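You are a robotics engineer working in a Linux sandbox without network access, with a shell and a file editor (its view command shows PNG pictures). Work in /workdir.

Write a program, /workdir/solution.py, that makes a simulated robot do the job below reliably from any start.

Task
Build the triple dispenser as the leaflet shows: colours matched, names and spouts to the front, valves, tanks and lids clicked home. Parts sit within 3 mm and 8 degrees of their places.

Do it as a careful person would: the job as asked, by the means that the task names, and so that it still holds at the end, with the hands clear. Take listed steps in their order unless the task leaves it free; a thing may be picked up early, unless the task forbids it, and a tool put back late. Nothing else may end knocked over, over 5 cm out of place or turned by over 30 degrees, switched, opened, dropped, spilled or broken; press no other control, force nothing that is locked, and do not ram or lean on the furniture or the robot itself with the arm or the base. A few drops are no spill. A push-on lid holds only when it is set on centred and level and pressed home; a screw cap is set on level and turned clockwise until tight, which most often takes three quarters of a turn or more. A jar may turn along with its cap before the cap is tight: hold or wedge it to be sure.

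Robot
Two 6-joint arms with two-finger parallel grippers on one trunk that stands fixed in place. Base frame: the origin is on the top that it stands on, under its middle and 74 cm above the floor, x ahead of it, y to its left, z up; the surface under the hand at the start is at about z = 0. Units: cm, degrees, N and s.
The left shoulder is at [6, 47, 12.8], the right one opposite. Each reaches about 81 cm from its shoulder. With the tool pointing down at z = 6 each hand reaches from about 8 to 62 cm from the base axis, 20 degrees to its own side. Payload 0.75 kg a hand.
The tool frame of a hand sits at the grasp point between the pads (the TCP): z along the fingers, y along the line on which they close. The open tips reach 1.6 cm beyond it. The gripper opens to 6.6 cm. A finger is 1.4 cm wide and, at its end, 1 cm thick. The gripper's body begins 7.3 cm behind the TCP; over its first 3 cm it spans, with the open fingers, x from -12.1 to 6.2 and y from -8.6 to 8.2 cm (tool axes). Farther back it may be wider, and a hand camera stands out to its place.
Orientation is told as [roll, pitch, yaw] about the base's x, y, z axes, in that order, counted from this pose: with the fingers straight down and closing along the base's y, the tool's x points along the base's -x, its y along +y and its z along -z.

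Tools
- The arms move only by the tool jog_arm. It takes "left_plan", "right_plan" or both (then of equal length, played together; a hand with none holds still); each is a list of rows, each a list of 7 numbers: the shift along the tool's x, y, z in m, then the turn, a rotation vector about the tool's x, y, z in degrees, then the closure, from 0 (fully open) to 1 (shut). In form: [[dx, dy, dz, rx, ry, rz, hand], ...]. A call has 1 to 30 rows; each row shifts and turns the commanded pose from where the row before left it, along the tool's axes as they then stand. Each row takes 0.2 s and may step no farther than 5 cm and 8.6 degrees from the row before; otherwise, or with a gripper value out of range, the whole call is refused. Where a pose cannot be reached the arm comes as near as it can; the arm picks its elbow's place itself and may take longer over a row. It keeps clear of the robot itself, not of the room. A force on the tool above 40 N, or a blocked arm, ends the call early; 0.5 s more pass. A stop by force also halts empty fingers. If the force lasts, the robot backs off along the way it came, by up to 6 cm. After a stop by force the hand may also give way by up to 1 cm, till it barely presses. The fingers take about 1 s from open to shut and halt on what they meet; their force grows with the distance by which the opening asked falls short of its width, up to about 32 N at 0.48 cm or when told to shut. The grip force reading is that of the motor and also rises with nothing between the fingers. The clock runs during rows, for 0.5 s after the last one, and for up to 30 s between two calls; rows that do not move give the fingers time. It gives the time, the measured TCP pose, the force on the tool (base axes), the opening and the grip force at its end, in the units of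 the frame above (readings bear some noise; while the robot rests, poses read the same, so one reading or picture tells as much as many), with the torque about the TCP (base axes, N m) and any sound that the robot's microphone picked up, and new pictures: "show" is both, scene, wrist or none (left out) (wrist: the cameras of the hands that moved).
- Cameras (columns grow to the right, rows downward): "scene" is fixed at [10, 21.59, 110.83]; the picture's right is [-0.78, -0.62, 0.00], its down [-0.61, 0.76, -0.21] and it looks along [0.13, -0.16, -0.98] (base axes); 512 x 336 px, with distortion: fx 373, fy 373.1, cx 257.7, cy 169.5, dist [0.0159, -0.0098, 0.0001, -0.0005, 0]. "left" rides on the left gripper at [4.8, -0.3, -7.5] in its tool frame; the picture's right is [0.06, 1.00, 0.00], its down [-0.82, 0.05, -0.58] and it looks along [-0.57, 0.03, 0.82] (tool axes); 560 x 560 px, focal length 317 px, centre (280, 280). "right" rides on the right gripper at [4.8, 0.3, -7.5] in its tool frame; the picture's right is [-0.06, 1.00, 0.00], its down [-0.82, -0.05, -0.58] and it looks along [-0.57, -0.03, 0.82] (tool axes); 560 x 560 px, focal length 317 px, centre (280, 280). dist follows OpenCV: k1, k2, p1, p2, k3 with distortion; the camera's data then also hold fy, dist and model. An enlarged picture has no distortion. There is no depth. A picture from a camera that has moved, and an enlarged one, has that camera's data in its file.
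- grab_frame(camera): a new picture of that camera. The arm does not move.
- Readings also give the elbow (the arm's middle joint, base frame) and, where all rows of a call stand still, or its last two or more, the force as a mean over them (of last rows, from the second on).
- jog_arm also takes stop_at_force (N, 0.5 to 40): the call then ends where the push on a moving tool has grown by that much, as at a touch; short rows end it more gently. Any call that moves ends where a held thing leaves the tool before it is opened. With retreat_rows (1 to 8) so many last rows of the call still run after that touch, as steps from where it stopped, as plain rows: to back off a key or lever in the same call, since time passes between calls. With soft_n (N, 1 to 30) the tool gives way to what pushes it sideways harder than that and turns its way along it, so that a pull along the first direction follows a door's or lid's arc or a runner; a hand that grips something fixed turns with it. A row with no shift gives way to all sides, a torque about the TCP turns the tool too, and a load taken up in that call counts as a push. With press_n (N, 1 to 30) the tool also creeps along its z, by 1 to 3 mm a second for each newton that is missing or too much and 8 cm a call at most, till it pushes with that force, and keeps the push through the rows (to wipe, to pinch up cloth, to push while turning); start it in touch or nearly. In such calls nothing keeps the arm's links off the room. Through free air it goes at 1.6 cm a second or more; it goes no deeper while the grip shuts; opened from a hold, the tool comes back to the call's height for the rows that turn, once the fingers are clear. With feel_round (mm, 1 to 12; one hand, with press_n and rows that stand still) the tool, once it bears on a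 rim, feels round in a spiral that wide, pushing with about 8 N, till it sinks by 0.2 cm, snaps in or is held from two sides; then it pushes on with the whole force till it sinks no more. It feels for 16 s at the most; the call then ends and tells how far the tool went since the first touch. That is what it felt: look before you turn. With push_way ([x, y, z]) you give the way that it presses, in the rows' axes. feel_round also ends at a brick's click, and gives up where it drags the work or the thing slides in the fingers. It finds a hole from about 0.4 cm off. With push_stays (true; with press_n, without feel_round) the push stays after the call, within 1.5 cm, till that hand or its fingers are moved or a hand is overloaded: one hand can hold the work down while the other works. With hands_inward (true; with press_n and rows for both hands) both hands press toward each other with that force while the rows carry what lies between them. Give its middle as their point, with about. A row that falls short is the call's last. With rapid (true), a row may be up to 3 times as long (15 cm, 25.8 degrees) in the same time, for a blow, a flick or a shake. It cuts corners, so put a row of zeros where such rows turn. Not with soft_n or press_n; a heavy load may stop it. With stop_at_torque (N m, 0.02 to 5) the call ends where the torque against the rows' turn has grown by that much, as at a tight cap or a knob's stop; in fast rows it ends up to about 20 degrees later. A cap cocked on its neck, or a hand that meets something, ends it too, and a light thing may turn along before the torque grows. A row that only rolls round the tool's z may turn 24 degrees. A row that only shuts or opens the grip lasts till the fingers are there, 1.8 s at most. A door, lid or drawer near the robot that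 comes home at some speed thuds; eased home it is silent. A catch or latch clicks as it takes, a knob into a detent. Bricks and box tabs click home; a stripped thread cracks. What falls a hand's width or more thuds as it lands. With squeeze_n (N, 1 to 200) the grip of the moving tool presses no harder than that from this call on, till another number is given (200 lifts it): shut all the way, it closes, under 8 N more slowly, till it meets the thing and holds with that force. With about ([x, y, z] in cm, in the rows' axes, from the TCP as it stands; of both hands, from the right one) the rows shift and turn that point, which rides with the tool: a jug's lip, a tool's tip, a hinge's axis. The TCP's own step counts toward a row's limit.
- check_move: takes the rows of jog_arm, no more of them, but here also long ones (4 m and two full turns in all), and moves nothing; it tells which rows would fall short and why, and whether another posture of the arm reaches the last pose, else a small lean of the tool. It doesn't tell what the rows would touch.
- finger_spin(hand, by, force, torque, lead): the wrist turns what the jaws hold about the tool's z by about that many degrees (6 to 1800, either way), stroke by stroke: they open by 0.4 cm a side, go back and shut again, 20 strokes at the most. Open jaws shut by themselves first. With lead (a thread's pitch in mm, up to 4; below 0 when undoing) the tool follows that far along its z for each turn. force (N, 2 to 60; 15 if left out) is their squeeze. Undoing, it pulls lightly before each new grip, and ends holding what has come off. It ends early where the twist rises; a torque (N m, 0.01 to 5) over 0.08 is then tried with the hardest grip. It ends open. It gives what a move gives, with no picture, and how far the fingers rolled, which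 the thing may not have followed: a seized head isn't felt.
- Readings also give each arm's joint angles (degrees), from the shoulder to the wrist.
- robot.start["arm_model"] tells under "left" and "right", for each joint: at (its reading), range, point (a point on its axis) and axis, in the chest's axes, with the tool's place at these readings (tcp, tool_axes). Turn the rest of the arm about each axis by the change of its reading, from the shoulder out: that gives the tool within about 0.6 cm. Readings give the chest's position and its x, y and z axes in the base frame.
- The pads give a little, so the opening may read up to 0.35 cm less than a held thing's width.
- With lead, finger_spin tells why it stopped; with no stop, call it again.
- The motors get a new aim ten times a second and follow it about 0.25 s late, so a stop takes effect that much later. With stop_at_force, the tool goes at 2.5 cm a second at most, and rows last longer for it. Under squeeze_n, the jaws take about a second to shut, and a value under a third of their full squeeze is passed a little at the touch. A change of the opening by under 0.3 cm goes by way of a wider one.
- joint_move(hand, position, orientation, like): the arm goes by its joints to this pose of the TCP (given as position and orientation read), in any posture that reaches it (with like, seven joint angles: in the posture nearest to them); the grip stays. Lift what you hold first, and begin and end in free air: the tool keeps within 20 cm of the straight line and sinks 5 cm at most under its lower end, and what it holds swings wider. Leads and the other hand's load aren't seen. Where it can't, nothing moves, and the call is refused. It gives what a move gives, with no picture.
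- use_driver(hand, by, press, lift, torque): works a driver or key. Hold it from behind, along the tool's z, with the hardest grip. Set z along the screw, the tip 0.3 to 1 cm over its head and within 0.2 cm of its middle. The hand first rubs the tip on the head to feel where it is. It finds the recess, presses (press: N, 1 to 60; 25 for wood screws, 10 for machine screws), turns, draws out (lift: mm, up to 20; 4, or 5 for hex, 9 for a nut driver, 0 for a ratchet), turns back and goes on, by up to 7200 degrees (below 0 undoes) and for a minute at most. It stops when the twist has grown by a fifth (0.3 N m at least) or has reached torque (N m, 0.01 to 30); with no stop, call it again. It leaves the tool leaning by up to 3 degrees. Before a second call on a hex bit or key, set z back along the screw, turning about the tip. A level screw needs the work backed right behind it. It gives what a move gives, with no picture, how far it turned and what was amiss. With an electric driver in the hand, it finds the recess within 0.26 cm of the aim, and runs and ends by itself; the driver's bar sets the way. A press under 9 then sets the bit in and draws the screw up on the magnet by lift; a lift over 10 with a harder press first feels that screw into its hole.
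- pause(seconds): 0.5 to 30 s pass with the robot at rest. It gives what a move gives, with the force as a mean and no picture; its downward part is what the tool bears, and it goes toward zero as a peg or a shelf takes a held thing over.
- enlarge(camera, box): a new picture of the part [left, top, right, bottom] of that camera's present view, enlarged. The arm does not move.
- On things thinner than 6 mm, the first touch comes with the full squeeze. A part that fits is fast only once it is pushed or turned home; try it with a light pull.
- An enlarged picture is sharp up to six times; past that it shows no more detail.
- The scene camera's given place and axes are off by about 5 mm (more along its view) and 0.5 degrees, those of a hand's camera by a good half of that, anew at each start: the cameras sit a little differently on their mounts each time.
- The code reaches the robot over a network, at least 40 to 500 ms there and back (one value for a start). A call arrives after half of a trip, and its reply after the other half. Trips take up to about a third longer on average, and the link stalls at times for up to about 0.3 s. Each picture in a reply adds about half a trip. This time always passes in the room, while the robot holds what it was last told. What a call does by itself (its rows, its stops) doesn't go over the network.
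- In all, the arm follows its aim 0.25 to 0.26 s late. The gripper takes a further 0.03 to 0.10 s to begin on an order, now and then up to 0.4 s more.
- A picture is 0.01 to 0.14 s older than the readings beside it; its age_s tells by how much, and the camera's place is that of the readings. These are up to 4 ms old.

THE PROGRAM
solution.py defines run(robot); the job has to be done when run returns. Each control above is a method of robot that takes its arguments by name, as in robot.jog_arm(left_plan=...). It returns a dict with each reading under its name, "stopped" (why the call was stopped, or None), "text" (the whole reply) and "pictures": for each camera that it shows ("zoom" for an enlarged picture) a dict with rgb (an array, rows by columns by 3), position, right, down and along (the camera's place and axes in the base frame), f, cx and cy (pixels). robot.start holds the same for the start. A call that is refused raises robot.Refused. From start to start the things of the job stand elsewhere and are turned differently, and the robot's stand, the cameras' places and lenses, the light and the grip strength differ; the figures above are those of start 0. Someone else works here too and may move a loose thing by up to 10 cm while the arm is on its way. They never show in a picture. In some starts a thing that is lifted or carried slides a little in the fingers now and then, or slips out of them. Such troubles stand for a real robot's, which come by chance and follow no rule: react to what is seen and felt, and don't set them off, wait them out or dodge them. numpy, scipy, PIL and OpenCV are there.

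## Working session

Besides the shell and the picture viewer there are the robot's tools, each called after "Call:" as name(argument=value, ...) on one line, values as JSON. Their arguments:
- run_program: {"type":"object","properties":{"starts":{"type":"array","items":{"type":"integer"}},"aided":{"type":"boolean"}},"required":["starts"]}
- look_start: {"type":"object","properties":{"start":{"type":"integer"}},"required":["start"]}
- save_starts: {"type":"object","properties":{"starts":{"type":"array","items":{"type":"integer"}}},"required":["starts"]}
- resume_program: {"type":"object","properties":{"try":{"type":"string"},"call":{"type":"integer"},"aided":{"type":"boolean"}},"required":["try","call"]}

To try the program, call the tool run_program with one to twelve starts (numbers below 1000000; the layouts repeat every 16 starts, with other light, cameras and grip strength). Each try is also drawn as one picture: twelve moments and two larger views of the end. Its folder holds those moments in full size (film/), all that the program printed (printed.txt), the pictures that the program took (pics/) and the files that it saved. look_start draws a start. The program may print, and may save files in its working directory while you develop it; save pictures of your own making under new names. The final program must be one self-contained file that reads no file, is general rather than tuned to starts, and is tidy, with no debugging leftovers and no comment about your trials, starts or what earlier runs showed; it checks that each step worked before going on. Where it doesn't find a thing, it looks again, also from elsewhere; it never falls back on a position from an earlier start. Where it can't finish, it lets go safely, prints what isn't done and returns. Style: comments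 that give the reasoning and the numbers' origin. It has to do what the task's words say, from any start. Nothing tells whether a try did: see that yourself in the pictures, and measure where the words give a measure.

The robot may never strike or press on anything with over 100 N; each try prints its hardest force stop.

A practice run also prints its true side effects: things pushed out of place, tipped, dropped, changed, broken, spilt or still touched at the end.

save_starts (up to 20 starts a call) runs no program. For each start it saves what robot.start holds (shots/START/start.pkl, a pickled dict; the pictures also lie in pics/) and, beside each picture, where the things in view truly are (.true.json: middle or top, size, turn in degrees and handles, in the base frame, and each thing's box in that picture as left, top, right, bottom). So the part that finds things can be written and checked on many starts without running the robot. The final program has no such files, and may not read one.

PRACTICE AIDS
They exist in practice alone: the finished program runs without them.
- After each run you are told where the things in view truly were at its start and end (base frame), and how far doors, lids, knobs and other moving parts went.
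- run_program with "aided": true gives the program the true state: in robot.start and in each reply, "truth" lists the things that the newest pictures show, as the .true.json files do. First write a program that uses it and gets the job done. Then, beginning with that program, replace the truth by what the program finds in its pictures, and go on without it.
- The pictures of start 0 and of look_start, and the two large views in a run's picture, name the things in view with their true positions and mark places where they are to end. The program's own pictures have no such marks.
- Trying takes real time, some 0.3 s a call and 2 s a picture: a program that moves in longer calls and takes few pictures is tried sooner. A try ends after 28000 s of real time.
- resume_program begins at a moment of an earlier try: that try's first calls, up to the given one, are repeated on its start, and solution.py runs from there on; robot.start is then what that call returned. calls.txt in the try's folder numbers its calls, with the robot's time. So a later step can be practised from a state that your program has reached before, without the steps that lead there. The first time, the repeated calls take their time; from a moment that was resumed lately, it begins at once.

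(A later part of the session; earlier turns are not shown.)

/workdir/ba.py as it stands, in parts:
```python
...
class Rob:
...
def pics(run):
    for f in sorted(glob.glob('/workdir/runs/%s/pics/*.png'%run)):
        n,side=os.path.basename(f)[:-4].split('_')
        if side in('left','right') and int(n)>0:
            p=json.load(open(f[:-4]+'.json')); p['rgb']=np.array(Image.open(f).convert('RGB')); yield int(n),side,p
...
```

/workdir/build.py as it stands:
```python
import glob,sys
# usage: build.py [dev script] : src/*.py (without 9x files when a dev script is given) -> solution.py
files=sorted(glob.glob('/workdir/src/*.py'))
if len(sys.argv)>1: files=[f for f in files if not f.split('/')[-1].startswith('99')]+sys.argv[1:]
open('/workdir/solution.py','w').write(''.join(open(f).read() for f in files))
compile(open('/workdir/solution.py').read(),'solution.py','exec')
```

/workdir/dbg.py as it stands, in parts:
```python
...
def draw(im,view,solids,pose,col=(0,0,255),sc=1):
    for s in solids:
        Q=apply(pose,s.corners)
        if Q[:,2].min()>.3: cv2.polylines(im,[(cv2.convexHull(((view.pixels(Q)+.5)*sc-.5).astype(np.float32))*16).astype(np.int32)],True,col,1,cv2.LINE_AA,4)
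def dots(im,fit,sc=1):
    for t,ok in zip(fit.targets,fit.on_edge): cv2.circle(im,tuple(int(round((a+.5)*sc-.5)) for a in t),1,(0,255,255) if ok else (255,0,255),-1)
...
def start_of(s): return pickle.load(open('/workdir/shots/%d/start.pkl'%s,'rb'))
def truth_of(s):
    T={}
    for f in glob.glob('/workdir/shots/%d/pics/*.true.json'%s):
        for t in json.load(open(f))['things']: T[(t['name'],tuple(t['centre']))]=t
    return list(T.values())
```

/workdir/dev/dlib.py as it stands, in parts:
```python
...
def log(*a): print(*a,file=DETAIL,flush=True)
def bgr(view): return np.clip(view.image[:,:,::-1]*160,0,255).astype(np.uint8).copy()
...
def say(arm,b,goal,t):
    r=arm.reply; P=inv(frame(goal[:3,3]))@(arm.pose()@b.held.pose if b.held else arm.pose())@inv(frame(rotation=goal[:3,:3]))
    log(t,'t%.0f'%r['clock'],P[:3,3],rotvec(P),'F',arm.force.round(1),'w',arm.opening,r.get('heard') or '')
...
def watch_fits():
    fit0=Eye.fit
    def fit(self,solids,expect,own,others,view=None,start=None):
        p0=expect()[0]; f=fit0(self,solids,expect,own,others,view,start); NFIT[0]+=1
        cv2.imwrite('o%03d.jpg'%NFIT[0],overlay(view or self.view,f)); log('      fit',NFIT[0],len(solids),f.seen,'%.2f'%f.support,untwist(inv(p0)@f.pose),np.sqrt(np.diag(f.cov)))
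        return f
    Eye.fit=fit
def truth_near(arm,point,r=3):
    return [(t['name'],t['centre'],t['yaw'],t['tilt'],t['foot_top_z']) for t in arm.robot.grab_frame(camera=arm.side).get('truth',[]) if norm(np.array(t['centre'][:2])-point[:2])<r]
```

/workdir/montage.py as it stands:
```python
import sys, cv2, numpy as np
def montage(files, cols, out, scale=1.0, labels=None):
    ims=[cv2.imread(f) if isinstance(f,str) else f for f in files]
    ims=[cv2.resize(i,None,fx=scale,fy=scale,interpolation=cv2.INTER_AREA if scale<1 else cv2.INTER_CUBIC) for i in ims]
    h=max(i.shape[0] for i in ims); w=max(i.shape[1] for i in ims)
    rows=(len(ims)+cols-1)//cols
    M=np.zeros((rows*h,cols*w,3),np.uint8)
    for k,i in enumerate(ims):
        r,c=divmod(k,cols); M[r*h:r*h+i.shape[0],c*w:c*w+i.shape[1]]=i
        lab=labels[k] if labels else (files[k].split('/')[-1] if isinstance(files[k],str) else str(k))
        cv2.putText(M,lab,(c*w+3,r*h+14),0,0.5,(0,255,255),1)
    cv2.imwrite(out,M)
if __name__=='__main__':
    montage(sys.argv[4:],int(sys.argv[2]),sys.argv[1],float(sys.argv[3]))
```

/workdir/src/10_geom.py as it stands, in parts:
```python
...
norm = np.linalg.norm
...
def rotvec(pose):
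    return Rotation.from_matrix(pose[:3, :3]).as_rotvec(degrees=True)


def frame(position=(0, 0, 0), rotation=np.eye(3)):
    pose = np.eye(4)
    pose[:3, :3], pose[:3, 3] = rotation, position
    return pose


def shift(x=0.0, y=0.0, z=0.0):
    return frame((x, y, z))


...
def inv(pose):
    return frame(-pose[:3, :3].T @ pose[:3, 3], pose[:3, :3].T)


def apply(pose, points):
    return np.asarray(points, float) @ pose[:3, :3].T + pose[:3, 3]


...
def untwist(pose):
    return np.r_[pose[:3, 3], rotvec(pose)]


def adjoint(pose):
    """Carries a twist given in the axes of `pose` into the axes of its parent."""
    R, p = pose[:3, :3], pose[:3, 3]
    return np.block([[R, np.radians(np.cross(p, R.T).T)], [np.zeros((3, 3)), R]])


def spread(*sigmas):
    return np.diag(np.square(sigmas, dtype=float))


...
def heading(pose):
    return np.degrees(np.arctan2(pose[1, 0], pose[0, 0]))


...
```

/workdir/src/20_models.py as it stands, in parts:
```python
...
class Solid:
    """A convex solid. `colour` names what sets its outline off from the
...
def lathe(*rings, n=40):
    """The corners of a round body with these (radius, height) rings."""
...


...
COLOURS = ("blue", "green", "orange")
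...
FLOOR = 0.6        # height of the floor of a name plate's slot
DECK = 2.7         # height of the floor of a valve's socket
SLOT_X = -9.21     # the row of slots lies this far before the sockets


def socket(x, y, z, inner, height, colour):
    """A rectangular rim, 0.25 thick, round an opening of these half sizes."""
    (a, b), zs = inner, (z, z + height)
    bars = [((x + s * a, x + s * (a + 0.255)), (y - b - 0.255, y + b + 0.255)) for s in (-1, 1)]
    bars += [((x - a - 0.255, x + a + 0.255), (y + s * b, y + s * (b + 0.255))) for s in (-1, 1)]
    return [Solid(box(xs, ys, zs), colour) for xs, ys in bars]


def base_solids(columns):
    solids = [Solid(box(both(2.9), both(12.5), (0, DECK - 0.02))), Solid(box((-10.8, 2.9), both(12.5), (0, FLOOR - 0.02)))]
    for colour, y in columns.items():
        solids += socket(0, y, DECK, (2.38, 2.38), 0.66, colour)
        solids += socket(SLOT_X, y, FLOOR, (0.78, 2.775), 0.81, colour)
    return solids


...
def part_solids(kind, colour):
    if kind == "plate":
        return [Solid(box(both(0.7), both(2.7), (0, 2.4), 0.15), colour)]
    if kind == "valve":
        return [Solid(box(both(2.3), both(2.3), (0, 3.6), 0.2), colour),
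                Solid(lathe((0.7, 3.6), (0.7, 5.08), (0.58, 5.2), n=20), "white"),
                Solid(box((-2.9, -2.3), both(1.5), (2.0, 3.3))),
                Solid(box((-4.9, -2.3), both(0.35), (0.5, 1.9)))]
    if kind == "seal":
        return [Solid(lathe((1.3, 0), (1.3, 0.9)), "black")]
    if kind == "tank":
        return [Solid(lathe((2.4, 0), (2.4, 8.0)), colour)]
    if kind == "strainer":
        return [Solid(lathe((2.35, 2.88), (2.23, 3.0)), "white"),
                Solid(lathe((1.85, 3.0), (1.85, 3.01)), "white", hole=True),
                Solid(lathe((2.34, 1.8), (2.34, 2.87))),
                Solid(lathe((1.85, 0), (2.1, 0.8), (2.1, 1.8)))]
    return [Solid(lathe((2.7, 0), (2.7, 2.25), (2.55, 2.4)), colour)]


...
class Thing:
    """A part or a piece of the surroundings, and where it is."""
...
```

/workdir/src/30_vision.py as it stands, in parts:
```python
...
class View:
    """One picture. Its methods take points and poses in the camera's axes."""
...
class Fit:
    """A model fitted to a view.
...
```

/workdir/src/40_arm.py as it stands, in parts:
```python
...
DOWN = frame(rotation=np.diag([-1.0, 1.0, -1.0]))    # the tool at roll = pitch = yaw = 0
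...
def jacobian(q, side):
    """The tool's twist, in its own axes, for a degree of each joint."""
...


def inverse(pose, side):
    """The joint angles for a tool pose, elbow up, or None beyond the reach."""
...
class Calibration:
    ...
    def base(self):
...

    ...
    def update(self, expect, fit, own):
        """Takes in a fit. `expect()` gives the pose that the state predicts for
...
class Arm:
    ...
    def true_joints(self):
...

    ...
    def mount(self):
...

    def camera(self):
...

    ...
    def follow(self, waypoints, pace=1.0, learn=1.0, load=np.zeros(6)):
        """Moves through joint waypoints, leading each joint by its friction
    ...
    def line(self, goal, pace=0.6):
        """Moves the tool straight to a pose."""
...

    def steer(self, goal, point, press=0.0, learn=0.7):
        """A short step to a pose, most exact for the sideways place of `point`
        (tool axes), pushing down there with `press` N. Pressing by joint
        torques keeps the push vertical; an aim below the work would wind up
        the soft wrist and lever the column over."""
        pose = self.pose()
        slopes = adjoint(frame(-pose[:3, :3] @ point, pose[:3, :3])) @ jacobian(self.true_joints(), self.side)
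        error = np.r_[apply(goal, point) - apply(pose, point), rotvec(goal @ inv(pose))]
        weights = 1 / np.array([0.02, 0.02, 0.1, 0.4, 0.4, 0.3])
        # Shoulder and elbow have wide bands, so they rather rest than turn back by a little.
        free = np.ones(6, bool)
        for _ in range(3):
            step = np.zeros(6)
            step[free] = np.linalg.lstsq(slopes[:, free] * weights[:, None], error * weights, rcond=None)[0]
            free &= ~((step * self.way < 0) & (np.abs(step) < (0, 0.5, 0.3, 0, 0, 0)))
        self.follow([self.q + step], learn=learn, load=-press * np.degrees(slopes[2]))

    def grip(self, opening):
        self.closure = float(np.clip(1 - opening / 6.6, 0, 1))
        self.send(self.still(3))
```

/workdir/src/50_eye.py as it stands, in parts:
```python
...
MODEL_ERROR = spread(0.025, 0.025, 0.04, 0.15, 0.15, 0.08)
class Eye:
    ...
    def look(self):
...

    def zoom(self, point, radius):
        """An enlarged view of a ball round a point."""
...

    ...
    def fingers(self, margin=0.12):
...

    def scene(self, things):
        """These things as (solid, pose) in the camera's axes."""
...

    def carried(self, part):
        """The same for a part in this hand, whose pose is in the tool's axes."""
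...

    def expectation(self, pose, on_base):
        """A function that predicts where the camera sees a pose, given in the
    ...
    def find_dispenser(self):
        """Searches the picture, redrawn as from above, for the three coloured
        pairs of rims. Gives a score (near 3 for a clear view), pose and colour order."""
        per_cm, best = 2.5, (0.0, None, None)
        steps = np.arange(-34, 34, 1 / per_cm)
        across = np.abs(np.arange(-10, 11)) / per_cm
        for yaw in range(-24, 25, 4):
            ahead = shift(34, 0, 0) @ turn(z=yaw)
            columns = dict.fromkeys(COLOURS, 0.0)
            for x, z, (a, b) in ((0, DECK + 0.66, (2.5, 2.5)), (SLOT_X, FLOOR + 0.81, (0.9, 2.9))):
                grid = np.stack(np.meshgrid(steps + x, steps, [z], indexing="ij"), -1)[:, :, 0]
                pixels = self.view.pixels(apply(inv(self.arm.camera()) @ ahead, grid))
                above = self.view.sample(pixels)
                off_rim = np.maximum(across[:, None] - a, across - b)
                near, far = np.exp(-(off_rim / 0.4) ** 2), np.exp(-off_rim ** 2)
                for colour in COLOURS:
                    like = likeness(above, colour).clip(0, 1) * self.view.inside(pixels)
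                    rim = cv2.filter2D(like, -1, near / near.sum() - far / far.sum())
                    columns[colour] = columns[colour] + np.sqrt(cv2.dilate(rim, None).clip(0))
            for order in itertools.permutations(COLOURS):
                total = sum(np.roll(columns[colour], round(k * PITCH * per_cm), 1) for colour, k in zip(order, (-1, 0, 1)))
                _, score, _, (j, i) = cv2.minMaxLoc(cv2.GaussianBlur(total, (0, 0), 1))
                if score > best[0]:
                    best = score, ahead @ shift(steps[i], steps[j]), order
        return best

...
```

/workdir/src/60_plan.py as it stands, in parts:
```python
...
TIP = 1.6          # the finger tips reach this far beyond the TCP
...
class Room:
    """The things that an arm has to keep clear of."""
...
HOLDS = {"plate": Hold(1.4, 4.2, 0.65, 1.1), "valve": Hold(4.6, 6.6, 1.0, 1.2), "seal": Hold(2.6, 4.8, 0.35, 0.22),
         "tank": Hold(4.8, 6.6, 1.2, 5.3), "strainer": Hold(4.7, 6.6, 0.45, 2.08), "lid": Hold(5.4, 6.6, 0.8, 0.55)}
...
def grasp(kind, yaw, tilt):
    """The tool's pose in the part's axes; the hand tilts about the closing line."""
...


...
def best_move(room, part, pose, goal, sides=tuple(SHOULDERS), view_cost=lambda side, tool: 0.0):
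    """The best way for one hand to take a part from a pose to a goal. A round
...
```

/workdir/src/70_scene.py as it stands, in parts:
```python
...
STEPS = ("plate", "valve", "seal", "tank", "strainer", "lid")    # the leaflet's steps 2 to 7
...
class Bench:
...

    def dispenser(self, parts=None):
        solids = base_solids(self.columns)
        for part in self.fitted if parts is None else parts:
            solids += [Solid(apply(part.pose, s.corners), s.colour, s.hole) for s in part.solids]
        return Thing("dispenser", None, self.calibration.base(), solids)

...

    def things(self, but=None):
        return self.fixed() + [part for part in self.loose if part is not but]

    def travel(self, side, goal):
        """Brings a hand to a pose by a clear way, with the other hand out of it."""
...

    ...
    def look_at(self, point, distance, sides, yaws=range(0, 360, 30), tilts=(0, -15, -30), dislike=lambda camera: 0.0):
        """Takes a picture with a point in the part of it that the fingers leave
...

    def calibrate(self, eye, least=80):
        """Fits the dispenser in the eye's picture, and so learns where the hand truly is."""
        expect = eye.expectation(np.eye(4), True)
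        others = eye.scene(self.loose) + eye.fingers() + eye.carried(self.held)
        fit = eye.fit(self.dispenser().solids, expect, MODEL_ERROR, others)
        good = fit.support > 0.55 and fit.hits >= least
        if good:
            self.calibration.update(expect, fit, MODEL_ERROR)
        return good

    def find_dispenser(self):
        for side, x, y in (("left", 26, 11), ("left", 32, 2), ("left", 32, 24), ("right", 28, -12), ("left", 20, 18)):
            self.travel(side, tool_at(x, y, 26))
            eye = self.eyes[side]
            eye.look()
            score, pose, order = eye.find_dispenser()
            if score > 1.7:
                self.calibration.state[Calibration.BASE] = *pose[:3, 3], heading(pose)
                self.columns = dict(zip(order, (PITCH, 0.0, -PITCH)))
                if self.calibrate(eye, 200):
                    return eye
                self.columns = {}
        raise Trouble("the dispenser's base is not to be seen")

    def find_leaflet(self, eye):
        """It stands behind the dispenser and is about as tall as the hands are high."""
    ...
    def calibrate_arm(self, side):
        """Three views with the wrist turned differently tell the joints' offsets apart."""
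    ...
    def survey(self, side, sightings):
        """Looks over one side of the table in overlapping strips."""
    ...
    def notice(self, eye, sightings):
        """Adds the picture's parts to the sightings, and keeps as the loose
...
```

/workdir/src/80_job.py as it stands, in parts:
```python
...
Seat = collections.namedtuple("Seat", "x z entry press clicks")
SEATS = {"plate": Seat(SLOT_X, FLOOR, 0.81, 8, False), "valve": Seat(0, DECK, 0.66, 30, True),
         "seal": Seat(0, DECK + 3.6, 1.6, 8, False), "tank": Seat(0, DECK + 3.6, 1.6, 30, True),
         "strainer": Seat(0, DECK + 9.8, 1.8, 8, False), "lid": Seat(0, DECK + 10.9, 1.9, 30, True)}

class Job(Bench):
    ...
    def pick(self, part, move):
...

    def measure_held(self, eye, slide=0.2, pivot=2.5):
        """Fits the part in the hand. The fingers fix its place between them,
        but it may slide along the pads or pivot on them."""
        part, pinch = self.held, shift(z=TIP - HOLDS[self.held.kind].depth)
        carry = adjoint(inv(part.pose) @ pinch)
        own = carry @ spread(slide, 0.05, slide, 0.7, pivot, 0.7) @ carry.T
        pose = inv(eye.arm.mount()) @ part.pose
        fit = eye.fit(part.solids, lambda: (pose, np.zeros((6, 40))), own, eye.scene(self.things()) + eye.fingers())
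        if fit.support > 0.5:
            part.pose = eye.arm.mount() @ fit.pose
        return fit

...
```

```bash
cd /workdir && python3 - <<'EOF'
import re
p='src/20_models.py'; s=open(p).read()
s=s.replace('''DECK = 2.7         # height of the floor of a valve's socket
SLOT_X = -9.21     # the row of slots lies this far before the sockets
''','''DECK = 2.8         # height of the floor of a valve's socket
SLOT_X = -9.2      # the row of slots lies this far before the sockets
SLOT_RIM, SOCKET_RIM, WALL = 0.8, 0.62, 0.225      # the rims' heights and thickness
''')
s=s.replace('A rectangular rim, 0.25 thick, round','A rectangular rim round').replace('0.255','WALL')
s=s.replace('(2.38, 2.38), 0.66','(2.41, 2.41), SOCKET_RIM').replace('(0.78, 2.775), 0.81','(0.82, 2.81), SLOT_RIM')
open(p,'w').write(s)
p='src/50_eye.py'; s=open(p).read()
s=s.replace('DECK + 0.66','DECK + SOCKET_RIM').replace('FLOOR + 0.81','FLOOR + SLOT_RIM')
open(p,'w').write(s)
EOF
grep -n "fit \|==" runs/011_start12/detail.txt | tail -42 | cut -c1-120; grep -l "feel_round\|press_n" dev/*.py
```

```text
96:== orange tank left [ -2.09  -7.82 -29.95] -60.13091613470487
97:      fit 42 1 88 0.73 [ 0.29  0.42  0.08  0.55 -0.65  1.07] [0.03 0.04 0.04 0.31 0.32 3.71]
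98:      fit 43 1 99 0.90 [-0.09 -0.12  0.03 -0.44  0.64  0.31] [0.02 0.02 0.03 0.18 0.21 1.78]
100:      fit 44 1 133 0.89 [ 0.06 -0.1   0.03 -0.05  0.57 -0.11] [0.01 0.01 0.01 0.14 0.18 0.68]
101:      fit 45 32 160 0.91 [-0.09 -0.09  0.05 -0.21  0.23 -0.24] [0.02 0.01 0.05 0.21 0.22 0.1 ]
102:      fit 46 1 106 0.81 [ 0.01  0.02  0.    0.11 -0.16  0.04] [0.04 0.02 0.01 0.24 0.39 0.69]
104:      fit 47 32 166 0.86 [ 0.01 -0.02 -0.01 -0.02 -0.08  0.04] [0.01 0.01 0.04 0.21 0.22 0.09]
105:      fit 48 1 107 0.83 [ 0.08 -0.12 -0.03 -0.96 -0.54  0.08] [0.04 0.03 0.01 0.28 0.36 0.69]
107:      fit 49 32 167 0.79 [ 0.01 -0.01  0.01 -0.01 -0.01  0.  ] [0.01 0.01 0.04 0.21 0.22 0.09]
108:      fit 50 1 104 0.75 [ 0.02 -0.01  0.   -0.18 -0.27  0.09] [0.04 0.03 0.01 0.28 0.41 0.69]
122:      fit 51 32 187 0.91 [ 0.02 -0.01 -0.01 -0.11 -0.07  0.07] [0.01 0.01 0.04 0.2  0.21 0.09]
123:      fit 52 1 111 0.83 [-0.01  0.02  0.02  0.14  0.08  0.11] [0.03 0.03 0.01 0.3  0.3  0.69]
127:      fit 53 32 227 0.63 [-0.1  -0.03  0.02 -0.07  0.28 -0.19] [0.02 0.01 0.05 0.2  0.21 0.11]
128:      fit 54 1 59 0.88 [-0.22 -0.2   1.17 -1.47 -1.39 -0.26] [0.07 0.07 0.05 0.62 0.64 1.89]
130:== strainer left [ -2.09  -7.82 -29.95] -60.23227791134838
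131:      fit 55 4 109 0.94 [ 0.05  0.82 -0.18  2.37  0.19 -0.4 ] [0.03 0.02 0.06 0.42 0.42 3.53]
132:      fit 56 4 125 0.92 [ 0.07  0.04 -0.07  0.22  0.03  0.51] [0.03 0.02 0.04 0.38 0.38 1.82]
134:      fit 57 4 156 0.53 [-0.06  0.01  0.04  0.53  1.31  0.01] [0.05 0.03 0.04 0.46 0.57 0.68]
135:      fit 58 33 166 0.80 [-0.12 -0.11  0.11 -0.11  0.07 -0.32] [0.02 0.01 0.05 0.14 0.16 0.12]
136:      fit 59 4 156 0.52 [-0.03 -0.    0.01 -0.11  0.37 -0.01] [0.04 0.03 0.03 0.47 0.46 0.68]
138:      fit 60 33 166 0.70 [ 0.01 -0.02  0.03 -0.01 -0.   -0.06] [0.02 0.01 0.05 0.19 0.19 0.1 ]
139:      fit 61 4 156 0.51 [-0.01 -0.    0.01 -0.11  0.15 -0.02] [0.04 0.03 0.03 0.47 0.46 0.68]
141:      fit 62 33 159 0.71 [-0.01 -0.    0.07  0.28 -0.21 -0.02] [0.02 0.01 0.05 0.16 0.17 0.1 ]
142:      fit 63 4 156 0.51 [-0.    0.    0.01  0.04 -0.06 -0.  ] [0.04 0.03 0.03 0.47 0.46 0.68]
154:      fit 64 33 183 0.86 [ 0.03 -0.01 -0.03 -0.25  0.14  0.06] [0.02 0.01 0.03 0.14 0.18 0.1 ]
155:      fit 65 4 153 0.50 [-0.09  0.05 -0.    1.34  2.51  0.07] [0.05 0.03 0.04 0.47 0.48 0.69]
159:      fit 66 33 170 0.72 [-0.11 -0.    0.06  0.12  0.09 -0.15] [0.02 0.01 0.05 0.15 0.18 0.12]
160:      fit 67 4 116 0.74 [-0.09 -0.24  1.09 -1.18 -0.28 -0.54] [0.07 0.05 0.07 0.92 0.92 1.82]
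162:== orange lid right [  8.38 -14.51  59.59] 59.67995622188989
163:      fit 68 1 82 0.98 [-0.34 -0.09  0.26  0.26  0.42 -0.2 ] [0.01 0.01 0.04 0.42 0.43 2.94]
164:      fit 69 1 94 1.00 [ 0.05  0.    0.02  0.04 -0.05  0.03] [0.01 0.01 0.02 0.39 0.39 1.62]
166:      fit 70 1 114 0.83 [ 0.02  0.05  0.04 -0.44  0.63  0.08] [0.01 0.02 0.02 0.52 0.48 0.67]
167:      fit 71 37 375 0.71 [-0.02  0.04  0.13 -0.18 -1.15  0.16] [0.01 0.02 0.04 0.05 0.09 0.07]
168:      fit 72 1 114 0.83 [-0.01 -0.01  0.   -0.02 -0.1   0.06] [0.01 0.02 0.02 0.49 0.49 0.68]
170:      fit 73 37 354 0.76 [ 0.02 -0.03  0.02 -0.05 -0.32 -0.01] [0.01 0.02 0.03 0.05 0.1  0.06]
171:      fit 74 1 112 0.79 [-0.01 -0.01  0.01 -0.55  0.31 -0.06] [0.01 0.02 0.02 0.48 0.48 0.68]
173:      fit 75 37 353 0.80 [-0.04  0.    0.03 -0.07 -0.24 -0.02] [0.01 0.02 0.03 0.05 0.09 0.06]
174:      fit 76 1 114 0.85 [-0.   -0.    0.   -0.    0.13 -0.07] [0.01 0.02 0.02 0.49 0.47 0.68]
180:      fit 77 37 334 0.72 [0.05 0.01 0.01 0.16 0.03 0.  ] [0.01 0.02 0.04 0.12 0.16 0.06]
181:      fit 78 1 86 0.77 [-0.   -0.   -0.    0.21 -0.19 -0.01] [0.01 0.02 0.02 0.73 0.56 0.69]
185:      fit 79 37 486 0.57 [-0.13  0.05  0.04  0.18  0.22  0.2 ] [0.01 0.02 0.04 0.07 0.12 0.07]
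186:      fit 80 1 70 1.00 [-0.51  0.36  1.19  1.77 -0.94  1.19] [0.02 0.03 0.03 1.15 0.82 1.74]
```

```bash
cd /workdir && python3 - <<'EOF'
from dbg import *
R='/workdir/runs/011_start12/'
ims=[cv2.resize(cv2.imread(R+f)[40:420,90:470],None,fx=1.5,fy=1.5,interpolation=cv2.INTER_CUBIC) for f in('pics/199_left.png','o050.jpg','pics/241_left.png','o063.jpg','pics/220_left.png','o075.jpg')]
montage(ims,3,'/workdir/v/a.png')
EOF
```

```text
(no output)
```

View /workdir/v/a.png

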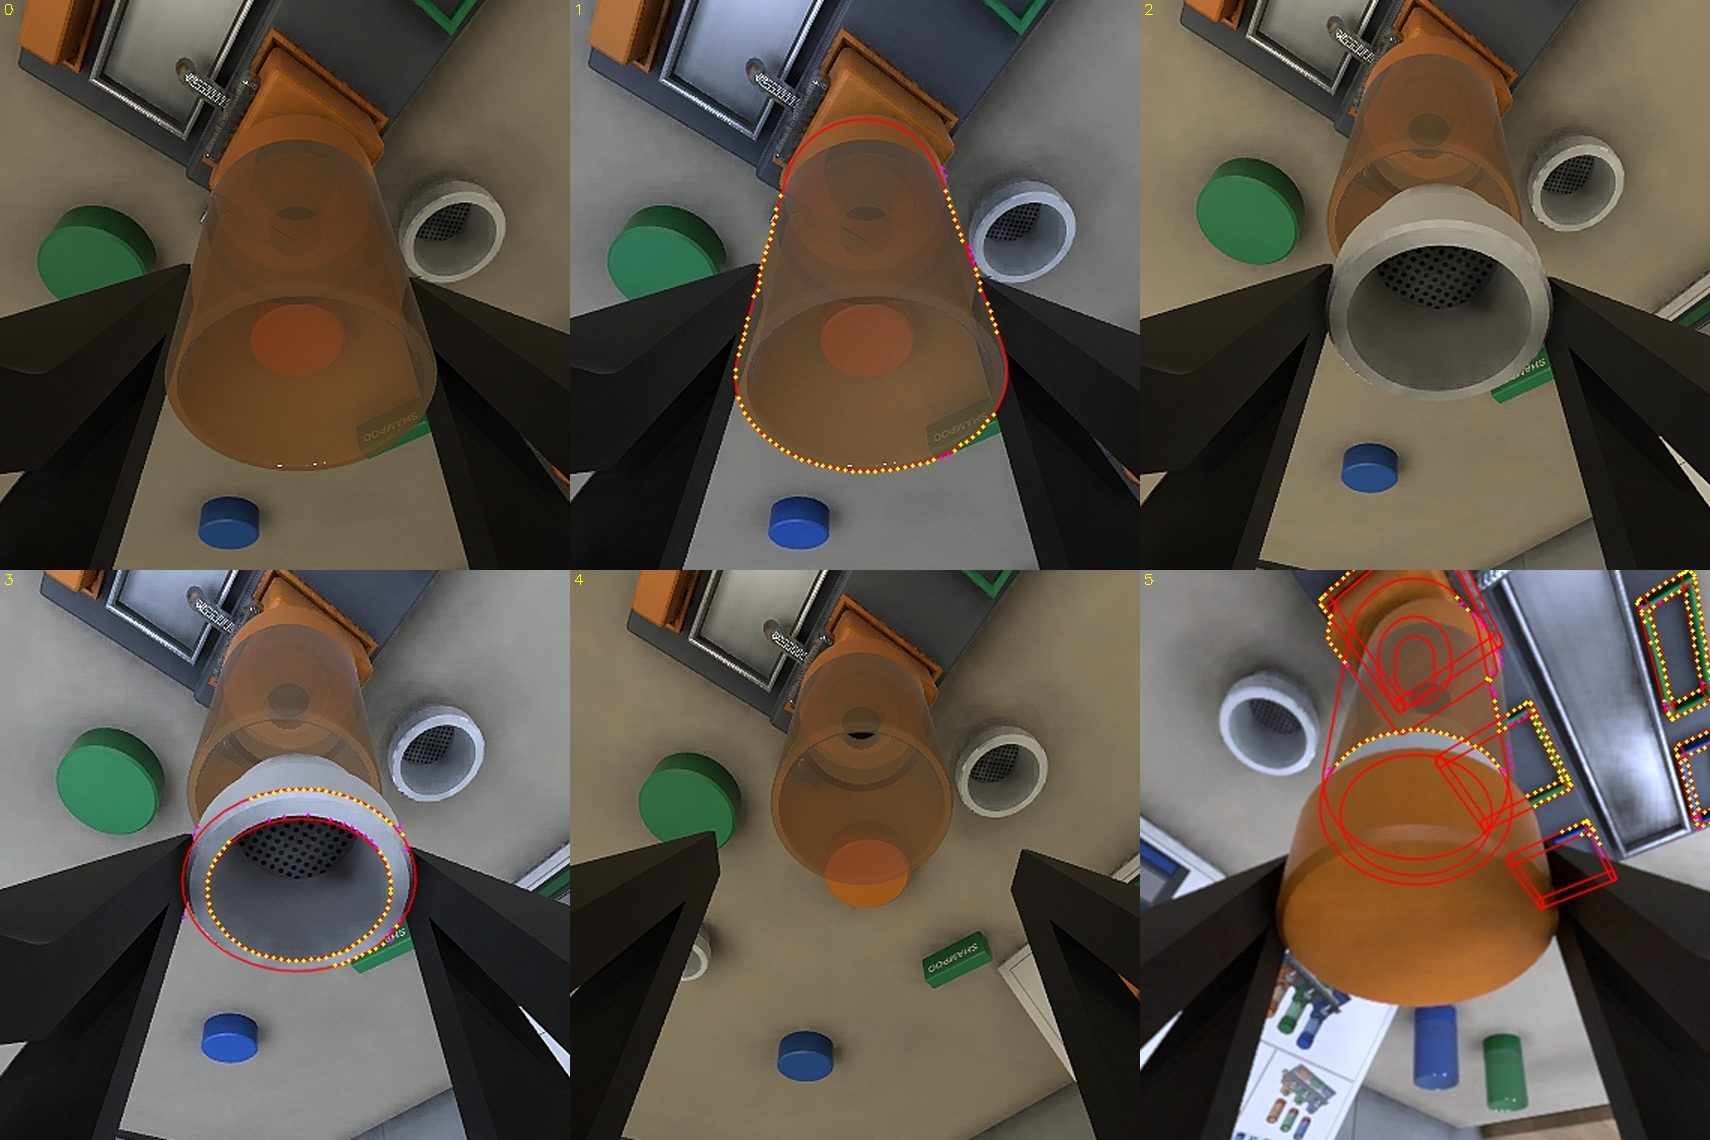

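```bash
cd /workdir && cat > t.py <<'EOF'
from ba import *
r=Rob(start_of(12)); b=Job(r); P={n:p for n,s,p in pics('011_start12')}
e=b.eyes['left']
def solids(hole,top,ch,out=2.35):
    return [Solid(lathe((out,3-ch),(top,3.0)),"white"),Solid(lathe((hole,3.0),(hole,3.01)),"white",hole=True),Solid(lathe((out-.01,1.8),(out-.01,2.99-ch))),Solid(lathe((1.85,0),(2.1,.8),(2.1,1.8)))]
g=grasp('strainer',0,-8); e.arm.opening=4.56
for hole,top,ch in ((1.85,2.23,.12),(1.9,2.23,.12),(1.95,2.23,.12),(2.0,2.23,.12),(1.9,2.3,.05),(1.95,2.3,.05),(2.0,2.3,.05)):
    o=[]
    for n in (234,237,241):
        v=View(P[n],e.white); best=None
        for t in(-8,8):
            p0=inv(e.arm.mount())@inv(grasp('strainer',0,t))
            f=Fit(v,solids(hole,top,ch),p0,spread(.3,.3,.3,4,4,1),e.fingers(),reaches=(14,14,8,5,3,3))
            if best is None or f.support>best.support: best=f
        o+=['%.2f'%best.support,apply(e.arm.mount()@best.pose,(0,0,3))]
    print(hole,top,ch,*o)
im=cv2.resize(bgr(v),None,fx=5,fy=5,interpolation=cv2.INTER_CUBIC); im0=im.copy(); dots(im,best,5); draw(im,v,best.solids,best.pose,sc=5)
cv2.imwrite('v/a.png',np.hstack([a[750:1620,950:1830] for a in(im0,im)]))
print([t for t in truth_of(12) if t['name']=='strainer'][0])
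EOF
python3 t.py
```

```text
1.85 2.23 0.12 0.52 [-0.11 -0.    0.59] 0.51 [-0.1  -0.01  0.57] 0.50 [-0.1  -0.01  0.57]
1.9 2.23 0.12 0.65 [-0.2   0.01  0.79] 0.58 [-0.2   0.01  0.79] 0.57 [-0.2   0.01  0.78]
1.95 2.23 0.12 0.49 [-0.29  0.04  1.  ] 0.50 [-0.28  0.01  0.99] 0.48 [-0.29  0.02  0.99]
2.0 2.23 0.12 0.42 [-0.32  0.06  1.1 ] 0.43 [-0.34  0.03  1.16] 0.42 [-0.33  0.05  1.13]
1.9 2.3 0.05 0.63 [-0.18  0.01  0.79] 0.56 [-0.18  0.01  0.8 ] 0.57 [-0.19  0.01  0.8 ]
1.95 2.3 0.05 0.53 [-0.25  0.04  0.98] 0.48 [-0.26  0.02  0.99] 0.49 [-0.25  0.03  0.97]
2.0 2.3 0.05 0.43 [-0.3   0.05  1.11] 0.44 [-0.3   0.04  1.1 ] 0.43 [-0.31  0.05  1.11]
{'name': 'strainer', 'centre': [50.3, 24.6, 1.5], 'size': [4.7, 4.7, 3.0], 'yaw': -146.0, 'tilt': 0, 'foot_top_z': [0.0, 3.0], 'box': [114, 178, 170, 227]}
```

View /workdir/v/a.png

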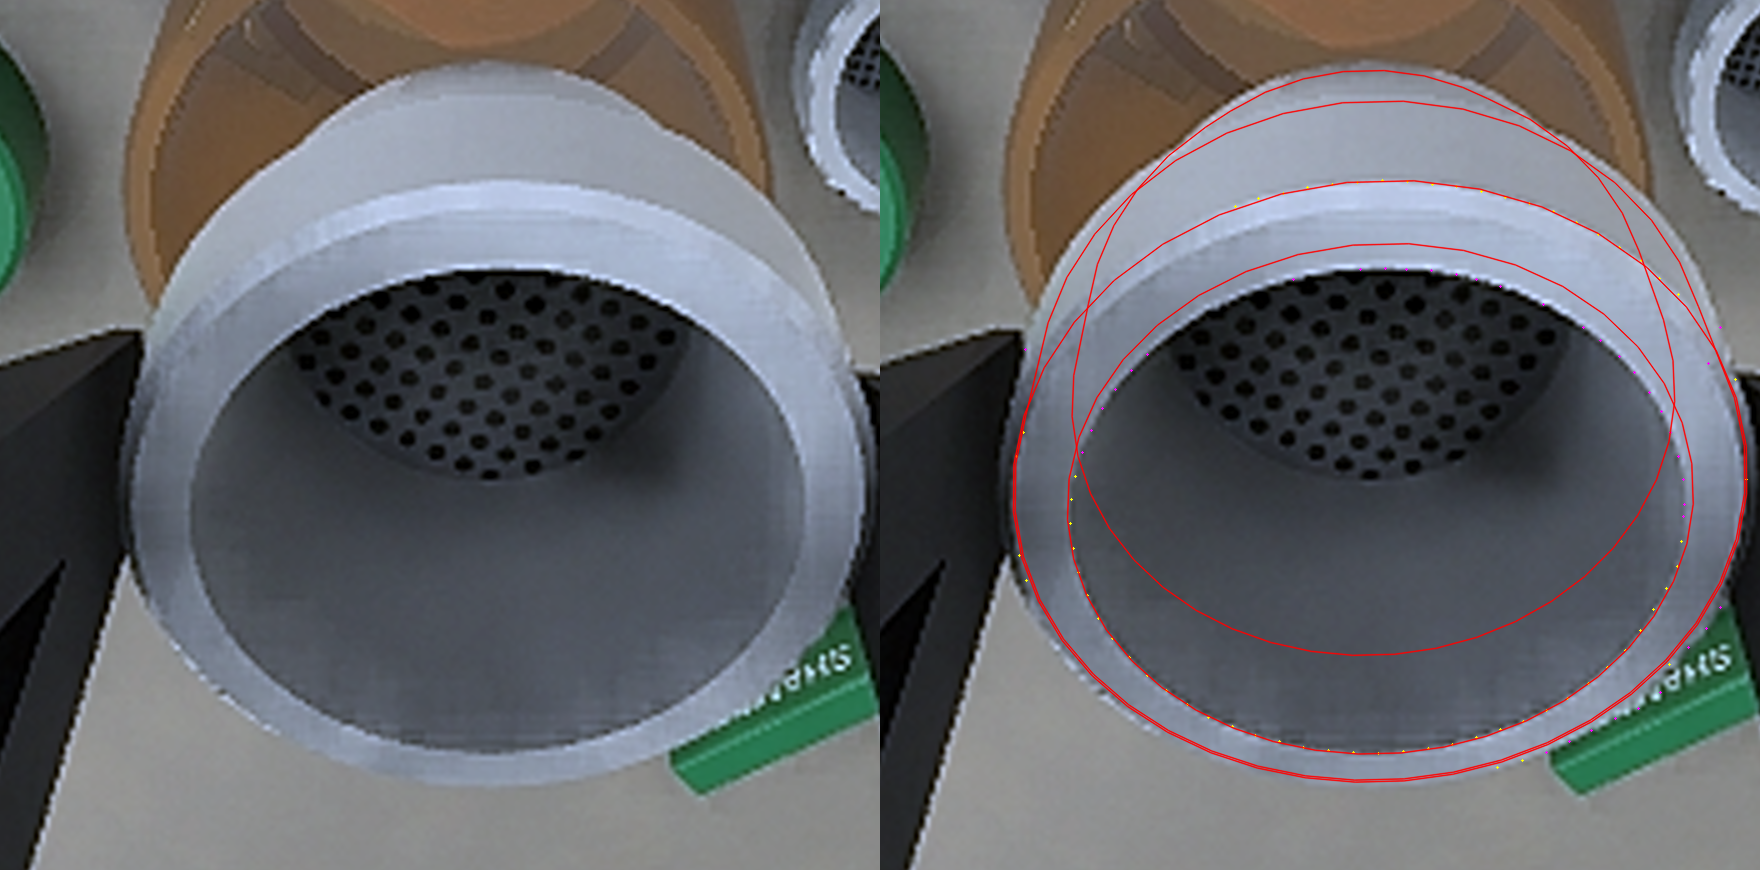

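```bash
cd /workdir && python3 - <<'EOF'
p='src/20_models.py'; s=open(p).read()
s=s.replace('''lathe((2.35, 2.88), (2.23, 3.0))''','''lathe((2.35, 2.89), (2.24, 3.0))''').replace('lathe((1.85, 3.0), (1.85, 3.01))','lathe((1.89, 3.0), (1.89, 3.01))')
open(p,'w').write(s)
p='src/40_arm.py'; s=open(p).read()
a=s.index('    def steer('); b=s.index('    def grip(')
s=s[:a]+'''    def steer(self, goal, point, press=0.0, learn=1.0, onward=False):
        """A short step to a pose, most exact for the sideways place of `point`
        (tool axes), pushing down there with `press` N. Pressing by joint
        torques keeps the push vertical; an aim below the work would wind up
        the soft wrist and lever the column over."""
        pose = self.pose()
        slopes = adjoint(frame(-pose[:3, :3] @ point, pose[:3, :3])) @ jacobian(self.true_joints(), self.side)
        error = np.r_[apply(goal, point) - apply(pose, point), rotvec(goal @ inv(pose))]
        weights = 1 / np.array([0.02, 0.02, 0.1, 0.4, 0.4, 0.3])
        # Shoulder and elbow have wide bands, so they rather rest than turn back by a
        # little. Going `onward`, they only turn the way that lowers the hand.
        way, least = (1, np.inf) if onward else (self.way[1:3], (0.5, 0.3))
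        free = np.ones(6, bool)
        for _ in range(3):
            step = np.zeros(6)
            step[free] = np.linalg.lstsq(slopes[:, free] * weights[:, None], error * weights, rcond=None)[0]
            free[1:3] &= ~((step[1:3] * way < 0) & (np.abs(step[1:3]) < least))
        self.follow([self.q + step], learn=learn, load=-press * np.degrees(slopes[2]))

'''+s[b:]
open(p,'w').write(s)
p='src/70_scene.py'; s=open(p).read()
a=s.index('    def calibrate(self'); b=s.index('    def find_dispenser(')
s=s[:a]+'''    def calibrate(self, eye, least=80, view=None):
        """Fits the dispenser in the eye's picture, and so learns where the hand
        truly is. Parts that have play in their places only hide other things."""
        fast = [part for part in self.fitted if SEATS[part.kind].clicks]
        slack = self.dispenser([part for part in self.fitted if part not in fast], base=False)
        others = eye.scene(self.loose + slack) + eye.fingers() + eye.carried(self.held)
        expect = eye.expectation(np.eye(4), True)
        fit = eye.fit(self.dispenser(fast)[0].solids, expect, MODEL_ERROR, others, view)
        good = fit.support > 0.55 and fit.hits >= least
        if good:
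            self.calibration.update(expect, fit, MODEL_ERROR)
        return good

'''+s[b:]
a=s.index('    def dispenser(self'); b=s.index('    def things(')
s=s[:a]+'''    def dispenser(self, parts, base=True):
        """The base with these fitted parts, as a list of one thing or none."""
        solids = base_solids(self.columns) if base and self.columns else []
        solids += [Solid(apply(part.pose, s.corners), s.colour, s.hole) for part in parts for s in part.solids]
        return [Thing("dispenser", None, self.calibration.base(), solids)] if solids else []

    def fixed(self):
        return self.surroundings + self.dispenser(self.fitted)

'''+s[b:]
open(p,'w').write(s)
p='src/80_job.py'; s=open(p).read()
a=s.index('    def measure_held(')
s=s[:a]+'''    def measure_held(self, eye, slide=0.2, pivot=2.5, view=None):
        """Fits the part in the hand. The fingers fix its place between them,
        but it may slide along the pads or pivot on them."""
        part, pinch = self.held, shift(z=TIP - HOLDS[self.held.kind].depth)
        carry = adjoint(inv(part.pose) @ pinch)
        own = carry @ spread(slide, 0.05, slide, 0.7, pivot, 0.7) @ carry.T
        pose = inv(eye.arm.mount()) @ part.pose
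        fit = eye.fit(part.solids, lambda: (pose, np.zeros((6, 40))), own, eye.scene(self.things()) + eye.fingers(), view)
        if fit.support > 0.4:
            part.pose = eye.arm.mount() @ fit.pose
        return fit

    def sight(self, eye, close=False):
        """Measures both the dispenser and the held part in one picture."""
        eye.look()
        self.calibrate(eye, 40)
        self.measure_held(eye, 0.1, 1)
        if close:
            view = eye.zoom(apply(eye.arm.pose(), self.held.pose[:3, 3]), 4.2)
            self.calibrate(eye, 40, view)
            self.measure_held(eye, 0.1, 1, view)

    def lower(self, arm, goal, height, **options):
        """Steers the held part to this height over its goal. Gives its offset from the goal."""
        arm.steer(shift(z=height) @ goal @ inv(self.held.pose), self.held.pose[:3, 3], **options)
        return (arm.pose() @ self.held.pose - goal)[:3, 3]

    def insert(self, side, place):
        arm, eye, part = self.arms[side], self.eyes[side], self.held
        seat = SEATS[part.kind]

        def goal():
            return self.calibration.base() @ place

        self.travel(side, shift(z=seat.entry + 2.5) @ goal() @ inv(part.pose))
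        self.sight(eye)
        for bias in ((0, 0), (0, 0), (0.1, 0), (-0.1, 0), (0, 0.1), (0, -0.1)):
            self.lower(arm, goal(), seat.entry + 1.3)
            say(arm, self, goal(), 'at')
            self.sight(eye, close=True)
            say(arm, self, goal(), 'seen')
            aim = shift(*bias) @ goal()
            for height in (0.6, 0.45, 0.35, 0.3):
                offset = self.lower(arm, aim, seat.entry + height, onward=True)
                say(arm, self, goal(), 'ready')
                if norm(offset[:2]) < 0.05:
                    break
            offset = self.lower(arm, aim, seat.entry - 0.45, learn=0, onward=True)
            say(arm, self, goal(), 'ENTER')
            if offset[2] < seat.entry - 0.2:
                break
            self.sight(eye, close=True)
            say(arm, self, goal(), 'JAM')
            arm.line(shift(z=2) @ arm.pose())
        arm.heard = []
        while offset[2] > 0.25:
            last = offset[2]
            offset = self.lower(arm, goal(), max(last - 0.6, -0.05), learn=0, onward=True)
            say(arm, self, goal(), 'down')
            if last - offset[2] < 0.15:
                break
        for press in (3, 6, 9, 12, 15, 18, 22, 26, 30):
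            if "snap" in arm.heard or press > seat.press:
                break
            offset = self.lower(arm, goal(), offset[2] - 0.05, press=press, learn=0, onward=True)
            say(arm, self, goal(), '  %2d' % press)
        arm.follow([arm.q], learn=0)
        say(arm, self, goal(), 'eased')
        self.sight(eye, close=True)
        say(arm, self, goal(), 'seen')
        arm.grip(min(HOLDS[part.kind].width + 1.2, 6.6))
        say(arm, self, goal(), 'opened')
        self.held, part.pose = None, place
        arm.line(shift(z=5) @ arm.pose())
'''
s=s.replace('Seat(SLOT_X, FLOOR, 0.81, 8, False), "valve": Seat(0, DECK, 0.66, 30, True)','Seat(SLOT_X, FLOOR, SLOT_RIM, 3, False), "valve": Seat(0, DECK, SOCKET_RIM, 30, True)').replace('1.6, 8, False','1.6, 3, False').replace('1.8, 8, False','1.8, 3, False')
open(p,'w').write(s)
EOF
cat > dev/e10.py <<'EOF'
def run(robot):
    b=Job(robot); eye=b.find_dispenser(); b.find_leaflet(eye); S=[]
    for side in('left','right'):
        b.calibrate_arm(side); b.survey(side,S)
    print('base',b.calibration.state[:4],'n',len(b.loose),'extra',[(str(p),round(p.evidence)) for p in S if p not in b.loose])
    watch_fits()
    best=None; t=time.process_time()
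    for col in COLOURS:
        plan=[]
        for kind in STEPS:
            goal=b.calibration.base()@b.seat(kind,col)
            ms=[(best_move(Room(b.things(but=p)),p,p.pose,goal),p) for p in b.loose if p.kind==kind and p.colour in(col,'black','white')]
            plan.append(min(ms,key=lambda m:m[0].cost))
        c=sum(min(m.cost,20 if p.kind=='plate' else 50) for m,p in plan); log(col,[(m.side,round(float(m.cost),1)) for m,p in plan])
        if best is None or c<best[0]: best=c,col,plan
    _,col,plan=best; print(col,'cpu',time.process_time()-t)
    for _,part in plan:
        kind=part.kind; seat=b.seat(kind,col)
        for attempt in range(3):
            move=best_move(Room(b.things(but=part)),part,part.pose,b.calibration.base()@seat)
            if move.side is None: break
            log('==',part,move.side,rotvec(move.grasp@inv(DOWN)),heading(move.goal@move.grasp@inv(DOWN)))
            arm,eye=b.arms[move.side],b.eyes[move.side]; local=inv(b.calibration.base())@move.goal
            try:
                b.pick(part,move); log('picked w',arm.opening,untwist(part.pose@move.grasp))
                eye.look(); b.measure_held(eye); break
            except Trouble as e:
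                print(e); b.held=None; arm.grip(6.6); arm.line(shift(z=7)@arm.pose())
                S=[p for p in b.loose if p is not part]; eye.look(); b.notice(eye,S)
                part=next(p for p in b.loose if str(p)==str(part))
        if move.side is None: print('no move',kind); continue
        log('q',inverse(move.goal@move.grasp,move.side))
        b.insert(move.side,local); arm.grip(6.6)
        eye.look(); ex=eye.expectation(part.pose,True)
        f=eye.fit(part.solids,ex,spread(.1,.1,.3,2,2,2),eye.scene(b.things())+eye.fingers())
        log('placed',untwist(inv(seat)@inv(b.calibration.base())@arm.camera()@f.pose)); b.fitted.append(part)
        print(kind,arm.heard,[t[1:] for t in truth_near(arm,move.goal[:3,3]) if kind in t[0] and (kind!='tank' or 'lid' not in t[0])])
        if kind in('tank','lid'):
            c=apply(b.calibration.base(),(0,b.columns[col],SEATS[kind].z+1))
            e=b.look_at(c,22,['left','right'],tilts=(-45,-55))
            if e: cv2.imwrite('side_%s.jpg'%kind,bgr(e.zoom(c,6)))
EOF
python3 build.py dev/dlib.py dev/e10.py
```

```text
(no output)
```

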